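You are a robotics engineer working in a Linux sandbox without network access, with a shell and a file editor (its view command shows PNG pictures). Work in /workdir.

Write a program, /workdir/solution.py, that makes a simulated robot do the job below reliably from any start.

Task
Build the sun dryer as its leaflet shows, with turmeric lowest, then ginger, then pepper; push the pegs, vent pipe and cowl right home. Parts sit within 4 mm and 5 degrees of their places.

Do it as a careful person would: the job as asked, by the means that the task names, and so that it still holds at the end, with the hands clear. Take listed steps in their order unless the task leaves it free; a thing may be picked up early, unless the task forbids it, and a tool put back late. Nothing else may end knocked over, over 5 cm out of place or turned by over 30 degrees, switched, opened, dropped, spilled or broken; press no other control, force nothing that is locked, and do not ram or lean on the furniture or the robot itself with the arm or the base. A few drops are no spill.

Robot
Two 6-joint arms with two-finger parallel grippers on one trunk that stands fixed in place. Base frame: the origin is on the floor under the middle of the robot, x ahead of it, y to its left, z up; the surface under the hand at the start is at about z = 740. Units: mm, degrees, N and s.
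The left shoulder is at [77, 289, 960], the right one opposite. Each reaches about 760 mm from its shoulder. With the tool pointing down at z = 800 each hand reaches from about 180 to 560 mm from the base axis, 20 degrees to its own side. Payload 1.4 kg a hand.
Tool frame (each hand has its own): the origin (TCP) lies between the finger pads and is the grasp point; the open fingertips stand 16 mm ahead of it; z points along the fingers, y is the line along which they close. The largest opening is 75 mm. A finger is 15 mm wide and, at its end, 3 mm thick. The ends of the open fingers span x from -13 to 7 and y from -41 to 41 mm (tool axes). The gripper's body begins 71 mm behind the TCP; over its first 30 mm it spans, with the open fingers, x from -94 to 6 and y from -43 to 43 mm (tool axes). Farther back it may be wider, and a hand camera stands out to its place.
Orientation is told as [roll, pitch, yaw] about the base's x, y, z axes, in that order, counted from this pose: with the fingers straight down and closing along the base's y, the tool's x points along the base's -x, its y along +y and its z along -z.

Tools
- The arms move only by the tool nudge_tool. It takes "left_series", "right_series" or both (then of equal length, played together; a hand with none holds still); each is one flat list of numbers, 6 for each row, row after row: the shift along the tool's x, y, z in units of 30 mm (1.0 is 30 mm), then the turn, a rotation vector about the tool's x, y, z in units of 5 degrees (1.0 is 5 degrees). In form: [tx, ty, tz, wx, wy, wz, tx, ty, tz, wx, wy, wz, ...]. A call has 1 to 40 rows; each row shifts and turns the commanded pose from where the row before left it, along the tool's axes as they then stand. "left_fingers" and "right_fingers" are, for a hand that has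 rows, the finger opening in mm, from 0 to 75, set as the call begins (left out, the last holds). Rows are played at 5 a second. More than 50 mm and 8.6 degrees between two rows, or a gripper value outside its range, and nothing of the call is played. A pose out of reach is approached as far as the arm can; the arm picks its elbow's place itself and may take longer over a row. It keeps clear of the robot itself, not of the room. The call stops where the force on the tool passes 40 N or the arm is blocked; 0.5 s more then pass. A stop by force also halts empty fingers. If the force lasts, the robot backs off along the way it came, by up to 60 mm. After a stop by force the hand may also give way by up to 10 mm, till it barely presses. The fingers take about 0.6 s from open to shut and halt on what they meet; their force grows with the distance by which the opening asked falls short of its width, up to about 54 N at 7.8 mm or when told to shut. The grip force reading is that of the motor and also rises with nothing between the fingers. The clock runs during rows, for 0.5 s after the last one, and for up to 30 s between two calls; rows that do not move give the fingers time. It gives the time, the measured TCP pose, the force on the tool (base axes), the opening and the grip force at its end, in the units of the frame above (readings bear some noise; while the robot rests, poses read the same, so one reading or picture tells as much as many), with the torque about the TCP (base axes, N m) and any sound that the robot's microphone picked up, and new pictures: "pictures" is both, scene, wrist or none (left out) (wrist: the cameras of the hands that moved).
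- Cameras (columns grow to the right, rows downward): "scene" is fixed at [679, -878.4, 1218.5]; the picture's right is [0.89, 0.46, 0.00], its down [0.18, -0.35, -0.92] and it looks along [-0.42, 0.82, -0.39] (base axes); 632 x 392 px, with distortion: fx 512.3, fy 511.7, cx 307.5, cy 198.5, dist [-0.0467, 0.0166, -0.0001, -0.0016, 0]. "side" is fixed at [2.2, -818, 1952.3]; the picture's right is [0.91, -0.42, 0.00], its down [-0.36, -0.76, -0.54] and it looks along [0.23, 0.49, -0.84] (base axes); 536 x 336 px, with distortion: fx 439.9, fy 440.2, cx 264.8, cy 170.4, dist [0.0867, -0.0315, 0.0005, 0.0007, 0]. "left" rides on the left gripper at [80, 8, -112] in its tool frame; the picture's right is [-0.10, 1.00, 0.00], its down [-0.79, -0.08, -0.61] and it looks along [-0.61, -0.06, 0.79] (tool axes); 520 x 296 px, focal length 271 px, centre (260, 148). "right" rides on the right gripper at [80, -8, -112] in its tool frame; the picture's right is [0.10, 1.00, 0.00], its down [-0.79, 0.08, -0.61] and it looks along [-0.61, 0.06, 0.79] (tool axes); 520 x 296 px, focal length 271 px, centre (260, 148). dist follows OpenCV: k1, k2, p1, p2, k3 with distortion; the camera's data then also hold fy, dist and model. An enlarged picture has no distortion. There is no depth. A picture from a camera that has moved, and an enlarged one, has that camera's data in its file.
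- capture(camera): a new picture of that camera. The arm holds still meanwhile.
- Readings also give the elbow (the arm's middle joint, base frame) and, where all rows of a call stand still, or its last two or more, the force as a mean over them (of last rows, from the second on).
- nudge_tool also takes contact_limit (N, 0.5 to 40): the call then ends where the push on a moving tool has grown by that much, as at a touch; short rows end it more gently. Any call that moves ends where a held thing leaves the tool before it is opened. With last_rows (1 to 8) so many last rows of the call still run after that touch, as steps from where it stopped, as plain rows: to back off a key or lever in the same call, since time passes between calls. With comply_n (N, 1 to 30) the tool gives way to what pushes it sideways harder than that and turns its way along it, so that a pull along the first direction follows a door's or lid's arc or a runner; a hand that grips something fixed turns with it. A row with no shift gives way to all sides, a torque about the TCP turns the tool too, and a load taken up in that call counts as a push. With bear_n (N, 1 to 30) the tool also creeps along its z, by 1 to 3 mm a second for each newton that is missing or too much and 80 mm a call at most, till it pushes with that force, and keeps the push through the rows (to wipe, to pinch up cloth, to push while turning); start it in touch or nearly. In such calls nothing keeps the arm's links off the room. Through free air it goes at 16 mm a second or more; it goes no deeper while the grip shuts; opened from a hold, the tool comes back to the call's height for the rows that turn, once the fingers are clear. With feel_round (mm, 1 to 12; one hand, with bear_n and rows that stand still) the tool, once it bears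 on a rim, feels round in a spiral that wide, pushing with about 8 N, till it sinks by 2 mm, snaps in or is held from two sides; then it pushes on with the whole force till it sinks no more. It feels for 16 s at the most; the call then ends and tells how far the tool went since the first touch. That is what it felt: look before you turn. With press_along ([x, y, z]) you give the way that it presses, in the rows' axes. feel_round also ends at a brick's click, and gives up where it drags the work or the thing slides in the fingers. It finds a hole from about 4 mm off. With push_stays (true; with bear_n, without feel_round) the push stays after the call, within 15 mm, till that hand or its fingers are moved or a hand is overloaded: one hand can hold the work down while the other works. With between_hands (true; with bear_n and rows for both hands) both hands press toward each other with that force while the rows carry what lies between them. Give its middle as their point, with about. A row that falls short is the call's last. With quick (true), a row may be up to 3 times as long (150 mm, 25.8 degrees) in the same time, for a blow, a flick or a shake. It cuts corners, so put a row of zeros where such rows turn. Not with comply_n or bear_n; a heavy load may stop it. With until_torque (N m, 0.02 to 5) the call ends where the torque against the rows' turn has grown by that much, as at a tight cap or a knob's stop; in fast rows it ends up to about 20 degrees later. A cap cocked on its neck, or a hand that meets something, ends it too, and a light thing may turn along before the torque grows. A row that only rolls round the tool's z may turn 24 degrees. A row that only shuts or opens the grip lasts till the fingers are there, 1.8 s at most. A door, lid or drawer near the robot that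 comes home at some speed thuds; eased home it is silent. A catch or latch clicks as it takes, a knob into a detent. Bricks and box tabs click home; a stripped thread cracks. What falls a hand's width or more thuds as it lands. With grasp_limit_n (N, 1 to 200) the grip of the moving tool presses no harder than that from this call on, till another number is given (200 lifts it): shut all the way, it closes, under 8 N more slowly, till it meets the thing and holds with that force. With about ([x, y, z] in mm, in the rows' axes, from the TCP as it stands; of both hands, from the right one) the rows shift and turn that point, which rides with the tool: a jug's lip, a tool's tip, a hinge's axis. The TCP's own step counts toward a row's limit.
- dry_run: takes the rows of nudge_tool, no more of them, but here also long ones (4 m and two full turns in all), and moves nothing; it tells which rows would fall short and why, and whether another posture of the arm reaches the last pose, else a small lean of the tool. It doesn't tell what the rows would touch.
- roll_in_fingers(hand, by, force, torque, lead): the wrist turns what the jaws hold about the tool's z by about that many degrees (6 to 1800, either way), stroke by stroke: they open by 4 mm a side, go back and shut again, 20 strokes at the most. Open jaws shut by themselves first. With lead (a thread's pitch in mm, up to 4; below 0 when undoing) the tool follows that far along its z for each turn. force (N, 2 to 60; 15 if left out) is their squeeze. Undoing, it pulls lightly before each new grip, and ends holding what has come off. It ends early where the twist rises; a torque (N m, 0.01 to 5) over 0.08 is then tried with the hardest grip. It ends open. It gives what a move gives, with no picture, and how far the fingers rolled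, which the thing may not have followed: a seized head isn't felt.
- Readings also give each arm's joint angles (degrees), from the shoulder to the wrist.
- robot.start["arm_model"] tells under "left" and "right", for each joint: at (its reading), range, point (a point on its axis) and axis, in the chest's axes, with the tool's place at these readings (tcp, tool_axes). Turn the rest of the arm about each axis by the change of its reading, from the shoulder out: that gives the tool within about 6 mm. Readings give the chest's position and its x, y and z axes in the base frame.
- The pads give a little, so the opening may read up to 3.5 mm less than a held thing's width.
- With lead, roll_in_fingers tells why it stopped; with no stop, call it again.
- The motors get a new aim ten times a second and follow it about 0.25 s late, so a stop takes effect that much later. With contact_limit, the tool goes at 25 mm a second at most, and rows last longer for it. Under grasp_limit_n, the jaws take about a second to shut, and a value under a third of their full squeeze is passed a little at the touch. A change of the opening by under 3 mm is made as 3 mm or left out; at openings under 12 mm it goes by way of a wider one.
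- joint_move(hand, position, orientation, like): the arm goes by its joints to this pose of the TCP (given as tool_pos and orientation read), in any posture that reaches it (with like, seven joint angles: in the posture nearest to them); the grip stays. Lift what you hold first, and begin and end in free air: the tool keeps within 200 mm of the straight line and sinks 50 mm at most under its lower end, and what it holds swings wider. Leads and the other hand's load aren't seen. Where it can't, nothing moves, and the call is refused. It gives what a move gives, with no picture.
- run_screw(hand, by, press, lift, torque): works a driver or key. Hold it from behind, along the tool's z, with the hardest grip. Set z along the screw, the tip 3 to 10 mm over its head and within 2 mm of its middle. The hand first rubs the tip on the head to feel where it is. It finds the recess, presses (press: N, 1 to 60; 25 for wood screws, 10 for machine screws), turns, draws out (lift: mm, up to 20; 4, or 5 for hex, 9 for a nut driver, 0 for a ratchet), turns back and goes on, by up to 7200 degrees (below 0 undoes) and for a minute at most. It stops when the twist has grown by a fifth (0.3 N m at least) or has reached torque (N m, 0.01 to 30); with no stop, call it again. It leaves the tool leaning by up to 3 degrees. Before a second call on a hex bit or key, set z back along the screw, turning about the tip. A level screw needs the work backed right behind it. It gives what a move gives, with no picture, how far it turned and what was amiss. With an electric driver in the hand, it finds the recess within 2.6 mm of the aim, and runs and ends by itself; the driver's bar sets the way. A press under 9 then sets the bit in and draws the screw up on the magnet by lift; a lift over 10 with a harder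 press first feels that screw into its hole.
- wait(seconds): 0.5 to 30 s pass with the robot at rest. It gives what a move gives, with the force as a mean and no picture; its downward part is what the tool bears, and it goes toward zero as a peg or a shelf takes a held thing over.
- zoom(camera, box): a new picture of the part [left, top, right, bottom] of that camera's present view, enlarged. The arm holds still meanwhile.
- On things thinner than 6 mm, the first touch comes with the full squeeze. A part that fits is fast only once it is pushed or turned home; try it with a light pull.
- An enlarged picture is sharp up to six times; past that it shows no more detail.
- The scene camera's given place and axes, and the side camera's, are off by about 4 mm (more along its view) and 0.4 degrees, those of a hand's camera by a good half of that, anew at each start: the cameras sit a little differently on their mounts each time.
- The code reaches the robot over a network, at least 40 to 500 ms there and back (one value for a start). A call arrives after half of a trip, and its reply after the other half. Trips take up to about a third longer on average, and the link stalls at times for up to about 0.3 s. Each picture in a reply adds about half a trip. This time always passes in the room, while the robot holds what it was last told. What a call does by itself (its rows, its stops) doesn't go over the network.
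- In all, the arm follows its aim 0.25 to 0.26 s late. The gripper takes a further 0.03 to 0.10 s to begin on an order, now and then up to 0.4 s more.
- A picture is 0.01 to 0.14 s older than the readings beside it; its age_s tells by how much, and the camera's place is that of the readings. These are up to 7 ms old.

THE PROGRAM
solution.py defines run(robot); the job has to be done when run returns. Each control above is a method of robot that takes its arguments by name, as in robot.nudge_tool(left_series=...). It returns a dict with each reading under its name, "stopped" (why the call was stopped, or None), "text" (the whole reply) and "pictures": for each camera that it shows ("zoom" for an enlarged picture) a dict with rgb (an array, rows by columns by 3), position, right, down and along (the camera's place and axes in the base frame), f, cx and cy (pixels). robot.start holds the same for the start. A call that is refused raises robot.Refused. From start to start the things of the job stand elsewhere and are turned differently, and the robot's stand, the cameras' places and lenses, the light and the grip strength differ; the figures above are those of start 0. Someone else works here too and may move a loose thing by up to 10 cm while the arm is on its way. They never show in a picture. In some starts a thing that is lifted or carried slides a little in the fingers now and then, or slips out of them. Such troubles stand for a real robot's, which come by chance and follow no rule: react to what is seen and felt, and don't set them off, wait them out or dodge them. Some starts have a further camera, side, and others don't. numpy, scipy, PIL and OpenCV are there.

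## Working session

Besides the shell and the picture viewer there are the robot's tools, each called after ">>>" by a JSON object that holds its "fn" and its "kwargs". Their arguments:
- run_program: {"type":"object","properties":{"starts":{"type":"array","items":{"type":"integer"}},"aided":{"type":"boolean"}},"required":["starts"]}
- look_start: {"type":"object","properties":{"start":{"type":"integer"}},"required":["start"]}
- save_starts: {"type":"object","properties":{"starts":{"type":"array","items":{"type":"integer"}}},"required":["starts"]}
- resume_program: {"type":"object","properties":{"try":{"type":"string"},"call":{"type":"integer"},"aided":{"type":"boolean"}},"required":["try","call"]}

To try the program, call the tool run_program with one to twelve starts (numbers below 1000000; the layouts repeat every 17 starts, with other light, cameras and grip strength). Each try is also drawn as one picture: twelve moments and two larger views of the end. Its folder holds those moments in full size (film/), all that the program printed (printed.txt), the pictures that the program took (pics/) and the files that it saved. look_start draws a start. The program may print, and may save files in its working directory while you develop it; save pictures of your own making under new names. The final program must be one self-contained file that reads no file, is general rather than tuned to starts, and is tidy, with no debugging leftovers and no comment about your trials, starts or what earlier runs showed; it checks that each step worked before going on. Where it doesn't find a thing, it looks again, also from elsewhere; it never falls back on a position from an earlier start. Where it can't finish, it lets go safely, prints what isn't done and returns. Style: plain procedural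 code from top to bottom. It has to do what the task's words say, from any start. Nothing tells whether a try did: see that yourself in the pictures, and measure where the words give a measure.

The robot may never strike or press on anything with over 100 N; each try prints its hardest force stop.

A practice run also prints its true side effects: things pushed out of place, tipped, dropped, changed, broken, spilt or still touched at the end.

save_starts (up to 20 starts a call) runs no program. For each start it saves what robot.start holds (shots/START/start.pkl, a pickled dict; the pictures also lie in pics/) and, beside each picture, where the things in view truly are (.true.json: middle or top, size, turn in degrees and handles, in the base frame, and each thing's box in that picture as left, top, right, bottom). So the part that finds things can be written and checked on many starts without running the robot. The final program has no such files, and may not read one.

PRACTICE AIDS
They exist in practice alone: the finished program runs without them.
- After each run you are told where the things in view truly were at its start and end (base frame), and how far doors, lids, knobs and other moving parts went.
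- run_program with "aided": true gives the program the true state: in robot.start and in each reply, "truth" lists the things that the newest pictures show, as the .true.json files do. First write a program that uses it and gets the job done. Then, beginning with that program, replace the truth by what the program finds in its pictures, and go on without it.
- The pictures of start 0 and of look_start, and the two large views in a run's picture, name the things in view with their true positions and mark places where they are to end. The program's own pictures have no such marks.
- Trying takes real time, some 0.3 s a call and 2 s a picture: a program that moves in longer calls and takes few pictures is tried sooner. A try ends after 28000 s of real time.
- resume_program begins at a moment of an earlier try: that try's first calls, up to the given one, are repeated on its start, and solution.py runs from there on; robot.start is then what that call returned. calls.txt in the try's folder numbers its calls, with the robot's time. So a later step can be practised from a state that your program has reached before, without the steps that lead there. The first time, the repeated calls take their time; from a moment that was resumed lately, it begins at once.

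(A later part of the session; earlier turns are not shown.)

```bash
cd /workdir && grep -n -i -E "start [0-9]|trial|earlier run|debug|DEV|TODO|open\(|pickle|truth|np\.save|imwrite" solution.py | head -20; grep -n "^import\|^from" solution.py; sed -n 1,40p solution.py; echo ...; tail -150 solution.py
```

```text
77:    """Covariance of a twist from its standard deviations."""
476:    """Largest standard deviation (mm) of the corners of a thing, as seen from another frame."""
886:    mean, deviation = np.array(SHADES[material], np.float32)
887:    return np.exp(-0.5 * np.square((colours - mean) / deviation) @ np.ones(4, np.float32))
1844:    """Covariance, in a held thing's axes, from standard deviations in the tool's; T is its pose in the tool."""
10:import itertools
12:import cv2
13:import numpy as np
14:from scipy.sparse.csgraph import dijkstra
15:from scipy.spatial import ConvexHull
16:from scipy.spatial.transform import Rotation
"""Builds the sun dryer: sides, back panel, three trays, front pane, roof, pegs, vent pipe and cowl.

Every part has a solid model whose edges are fitted to the pictures. One Kalman filter holds the poses of the
parts together with the errors of the arms and cameras, so each look also calibrates the robot. For each step the
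program searches for a grasp that is reachable and clear both where the part lies and where it goes, carries it
there, looks again, puts it in by feel and checks the result.

Units are mm and degrees. Poses are 4 x 4 matrices; small errors are twists (shift in mm, turn in radians).
"""
import itertools

import cv2
import numpy as np
from scipy.sparse.csgraph import dijkstra
from scipy.spatial import ConvexHull
from scipy.spatial.transform import Rotation

cv2.setNumThreads(1)

HANDS = ('left', 'right')
OTHER = {'left': 'right', 'right': 'left'}
SIDE = {'left': 1.0, 'right': -1.0}
TABLE = 740.0
RNG = np.random.default_rng(0)
W = {}  # all that is known about the robot and the bench


# ---------------------------------------------------------------- frames

def shift(x=0.0, y=0.0, z=0.0):
    T = np.zeros(np.broadcast(x, y, z).shape + (4, 4)) + np.eye(4)
    T[..., 0, 3], T[..., 1, 3], T[..., 2, 3] = x, y, z
    return T


def turn(axis, degrees):
    i, j = {'x': (1, 2), 'y': (2, 0), 'z': (0, 1)}[axis]
    a = np.radians(degrees)
    T = np.zeros(np.shape(a) + (4, 4)) + np.eye(4)
    T[..., i, i] = T[..., j, j] = np.cos(a)
...
def seek(name, pictures):
    if name in W['homes']:
        seek_again(name, pictures)
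    elif name == 'holder' and name not in W['nodes']:
        find_rack(pictures)
    elif name not in IN_HOLDER or 'holder' in W['nodes']:
        find(name, pictures)


def survey(needed):
    """Looks over the bench, checks what is known and finds what isn't. It looks again from elsewhere for what is needed."""
    pictures = []
    for scatter in (6 * bool(W['setbacks']), 12, 20):
        new = survey_pictures(scatter)
        pictures = new + pictures[:16]
        for name in BY_SIZE:
            if name in W['things'] and not still_there(new, name):
                lose(name)
            if name not in W['things']:
                seek(name, pictures)
        name_trays(new)
        if all(name in W['things'] for name in needed):
            still_there(new, 'shelf')
            note_bench(pictures)
            W['unseen'] += [OVER_BACK] * ('leaflet' not in W['things'])
            return
    raise Setback('not found: ' + ', '.join(name for name in needed if name not in W['things']))


def set_aside(hand, name):
    """Puts a held part back where it came from or, failing that, on a free place."""
    tried = []
    for _ in range(4):
        sites = [W['grip']['source']] + sorted(stopover_sites(name, 4000), key=lambda site: site['cost'])[:300]
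        site = next((site for site in sites if all(apart(site['pose'], T)[0] > 30 for T in tried)
                     and (site['frame'] or 'shelf') in W['things'] and like_pose(hand, name, site) is not None), None)
        if site is None:
            break
        tried.append(site['pose'])
        try:
            return put_in(hand, name, site)
        except Setback as problem:
            print(f'Setting the {name} aside: {problem}')
            if not W['held'][hand] or W['state'][hand]['gap'] < 1.5:
                return None
    for _ in range(12):
        lower = shift(z=-min(25, outline(name)[:, 2].min() - TABLE + 3)) @ pose(hand)
        if not joint_room(hand, joints_for(hand, lower)) > 0 or not glide(hand, lower, 4, contact_limit=8):
            break
    relax(hand)
    return set_fingers(hand, W['grip']['openings'])


def free_hands():
    """Leaves both hands empty and clear of the work, whatever state a step was left in."""
    for hand in HANDS:
        name = W['held'][hand]
        if name and W['state'][hand]['gap'] > 1.5:
            set_aside(hand, name)
        if W['held'][hand]:
            put(name, None, pose(name), np.eye(6))
            W['held'][hand] = None
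            lose(name)
        if pose(hand)[2, 3] < TABLE + 260:
            relax(hand)
            balls, boxes = gripper_balls(W['state'][hand]['gap']), obstacles(hand)
            poses = np.array([shift(z=up) @ pose(hand) @ shift(z=-back) for up, back in ((40, 0), (25, 20), (0, 40), (20, 0))])
            gaps = np.minimum(clearance(hand, joints_for(hand, poses), balls, boxes), 12)
            if gaps.max() > -99:
                glide(hand, poses[gaps.argmax()], 6, contact_limit=20)


def move(name, plan):
    W['grip'] = plan
    take(name, plan)
    put_in(plan['hand'], name, plan['target'])


def prepare():
    """Plans the steps. Small parts to which the growing dryer would bar the way are first moved to handier places."""
    steps = plan_steps()
    W['homes'] = {name: step['home'] for name, step in steps.items()}
    for name in PUSH_FITS:
        endings, later = steps[name]['endings'], steps[name]['boxes']
        if all(plan['costs'] > 40 for plan in direct_plans(name, site_of(name), endings, later)):
            plans = relays(name, site_of(name), boxes_for(name), endings, later)
            if plans:
                move(name, cheapest(plans))
    W['planned'] = True


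def is_home(name):
    if name not in W['seated'] or (name in PUSH_FITS and name not in W['pushed']):
        return False
    mm, degrees = misfit(name, pose('base') @ W['homes'][name], GUIDED.get(name, 1))
    return mm < (2.8 if name in TRAYS else 3.3) and (degrees < 4.2 or name in PEGS)


def advance(name):
    """Does the next thing that brings a part toward its home."""
    W['tries'][name] += 1
    if is_home(name):
        W['done'].add(name)
        for peg in PEGS if name in (PEGS[-1], STEPS[-1]) else ():
            inspect_peg(peg)
    elif name in PEGS and name in W['seated'] and misfit(name, pose('base') @ W['seated'][name])[0] < 24:
        pinch_home(name)
    else:
        move(name, choose_plan(name))


def steps_left():
    """The parts still to be worked on. One that is in the dryer but can't be got to sit better doesn't hold up the rest."""
    return [name for name in STEPS if name not in W['done'] and (W['tries'][name] < MOST_TRIES or name not in W['seated'])]


def build():
    """Works through the steps. After a setback it frees the hands, looks over the bench and, if it hasn't begun, plans anew."""
    while steps_left():
        name = steps_left()[0]
        if W['tries'][name] >= MOST_TRIES:
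            raise Setback(f'the {name} did not come to sit in its place')
        try:
            if W['upset'] or name not in W['things']:
                free_hands()
                survey(('base', name) if W['seated'] else ('base',) + STEPS)
                W.update(upset=False, planned=bool(W['seated']))
            elif not W['planned']:
                prepare()
            else:
                advance(name)
        except TROUBLES as problem:
            print(f'Working on the {name}: {problem}')
            W.update(upset=True, setbacks=W['setbacks'] + 1)
            if W['setbacks'] > MOST_SETBACKS:
                raise


def run(robot):
    W['robot'] = robot
    start_filter(robot.start)
    W.update(things=['shelf'], unseen=[OVER_BENCH, OVER_BACK], lost=[], homes={}, seated={}, pushed=set(), done=set(),
             tries=dict.fromkeys(STEPS, 0), snaps=0, setbacks=0, upset=True, planned=False)
    for stint in (build, free_hands, park_both):
        try:
            stint()
        except TROUBLES as problem:
            print('Stopped:', problem)
    left_over = [name for name in STEPS if name not in W['done']]
    print('Not done: ' + ', '.join(left_over) if left_over else 'The dryer is built.')
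```

```bash
cd /workdir && for d in runs/073_start* runs/074_start*; do echo "== $d $(cmp -s $d/solution.py solution.py && echo same-program)"; cat $d/printed.txt; done
```

```text
== runs/073_start425 same-program
Working on the peg 1: the peg 1 was not where it had been seen
The dryer is built.
== runs/073_start426 same-program
Working on the side 1: the cowl was not where it had been seen
Working on the ginger: the ginger slipped out of the fingers
Working on the ginger: the ginger slipped out of the fingers
The dryer is built.
== runs/073_start427 same-program
Working on the side 1: the fingers missed the peg 2
Working on the side 1: the side 1 slipped out of the fingers
The dryer is built.
== runs/073_start428 same-program
Working on the side 2: something held the arm up
Working on the pepper: the pipe was not where it had been seen
Working on the peg 2: with this grip, the place for the peg 2 is out of reach
Setting the peg 2 aside: with this grip, the place for the peg 2 is out of reach
The dryer is built.
== runs/073_start429 same-program
Working on the side 1: the base was not where it had been seen
The dryer is built.
== runs/073_start441 same-program
Working on the back: with this grip, the place for the back is out of reach
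The dryer is built.
== runs/074_start430 same-program
The dryer is built.
== runs/074_start431 same-program
Working on the pepper: something held the arm up
The dryer is built.
== runs/074_start432 same-program
Working on the pepper: the pepper slipped out of the fingers
Working on the pepper: the pepper was not where it had been seen
Working on the pane: with this grip, the place for the pane is out of reach
The dryer is built.
== runs/074_start433 same-program
Working on the side 2: the side 2 slid in the fingers
The dryer is built.
== runs/074_start434 same-program
Working on the turmeric: the turmeric was not where it had been seen
Working on the turmeric: the turmeric slipped out of the fingers
The dryer is built.
== runs/074_start435 same-program
The dryer is built.
```

View /workdir/runs/073_start428/film.png

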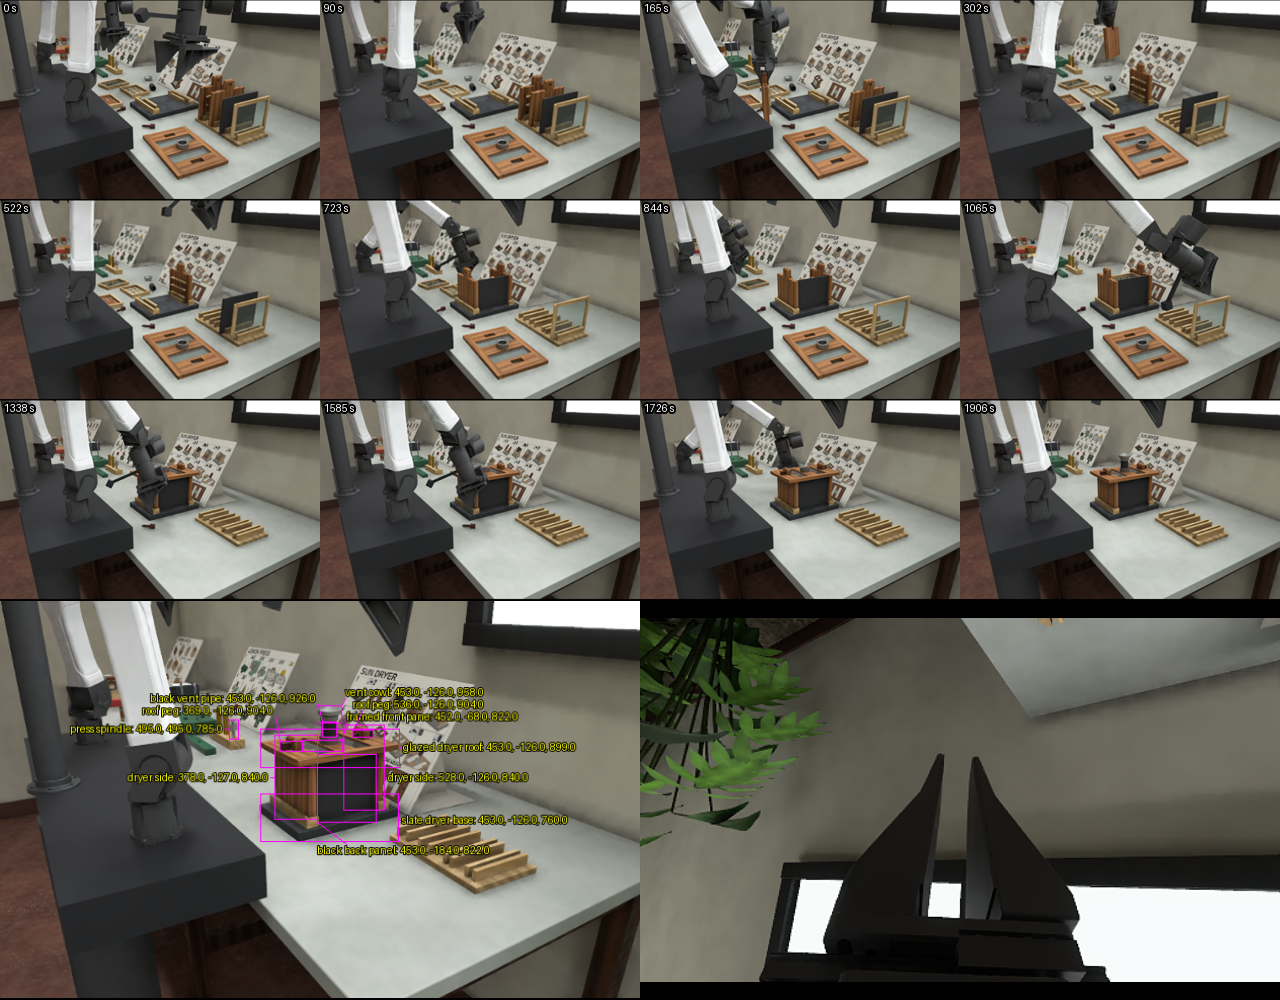

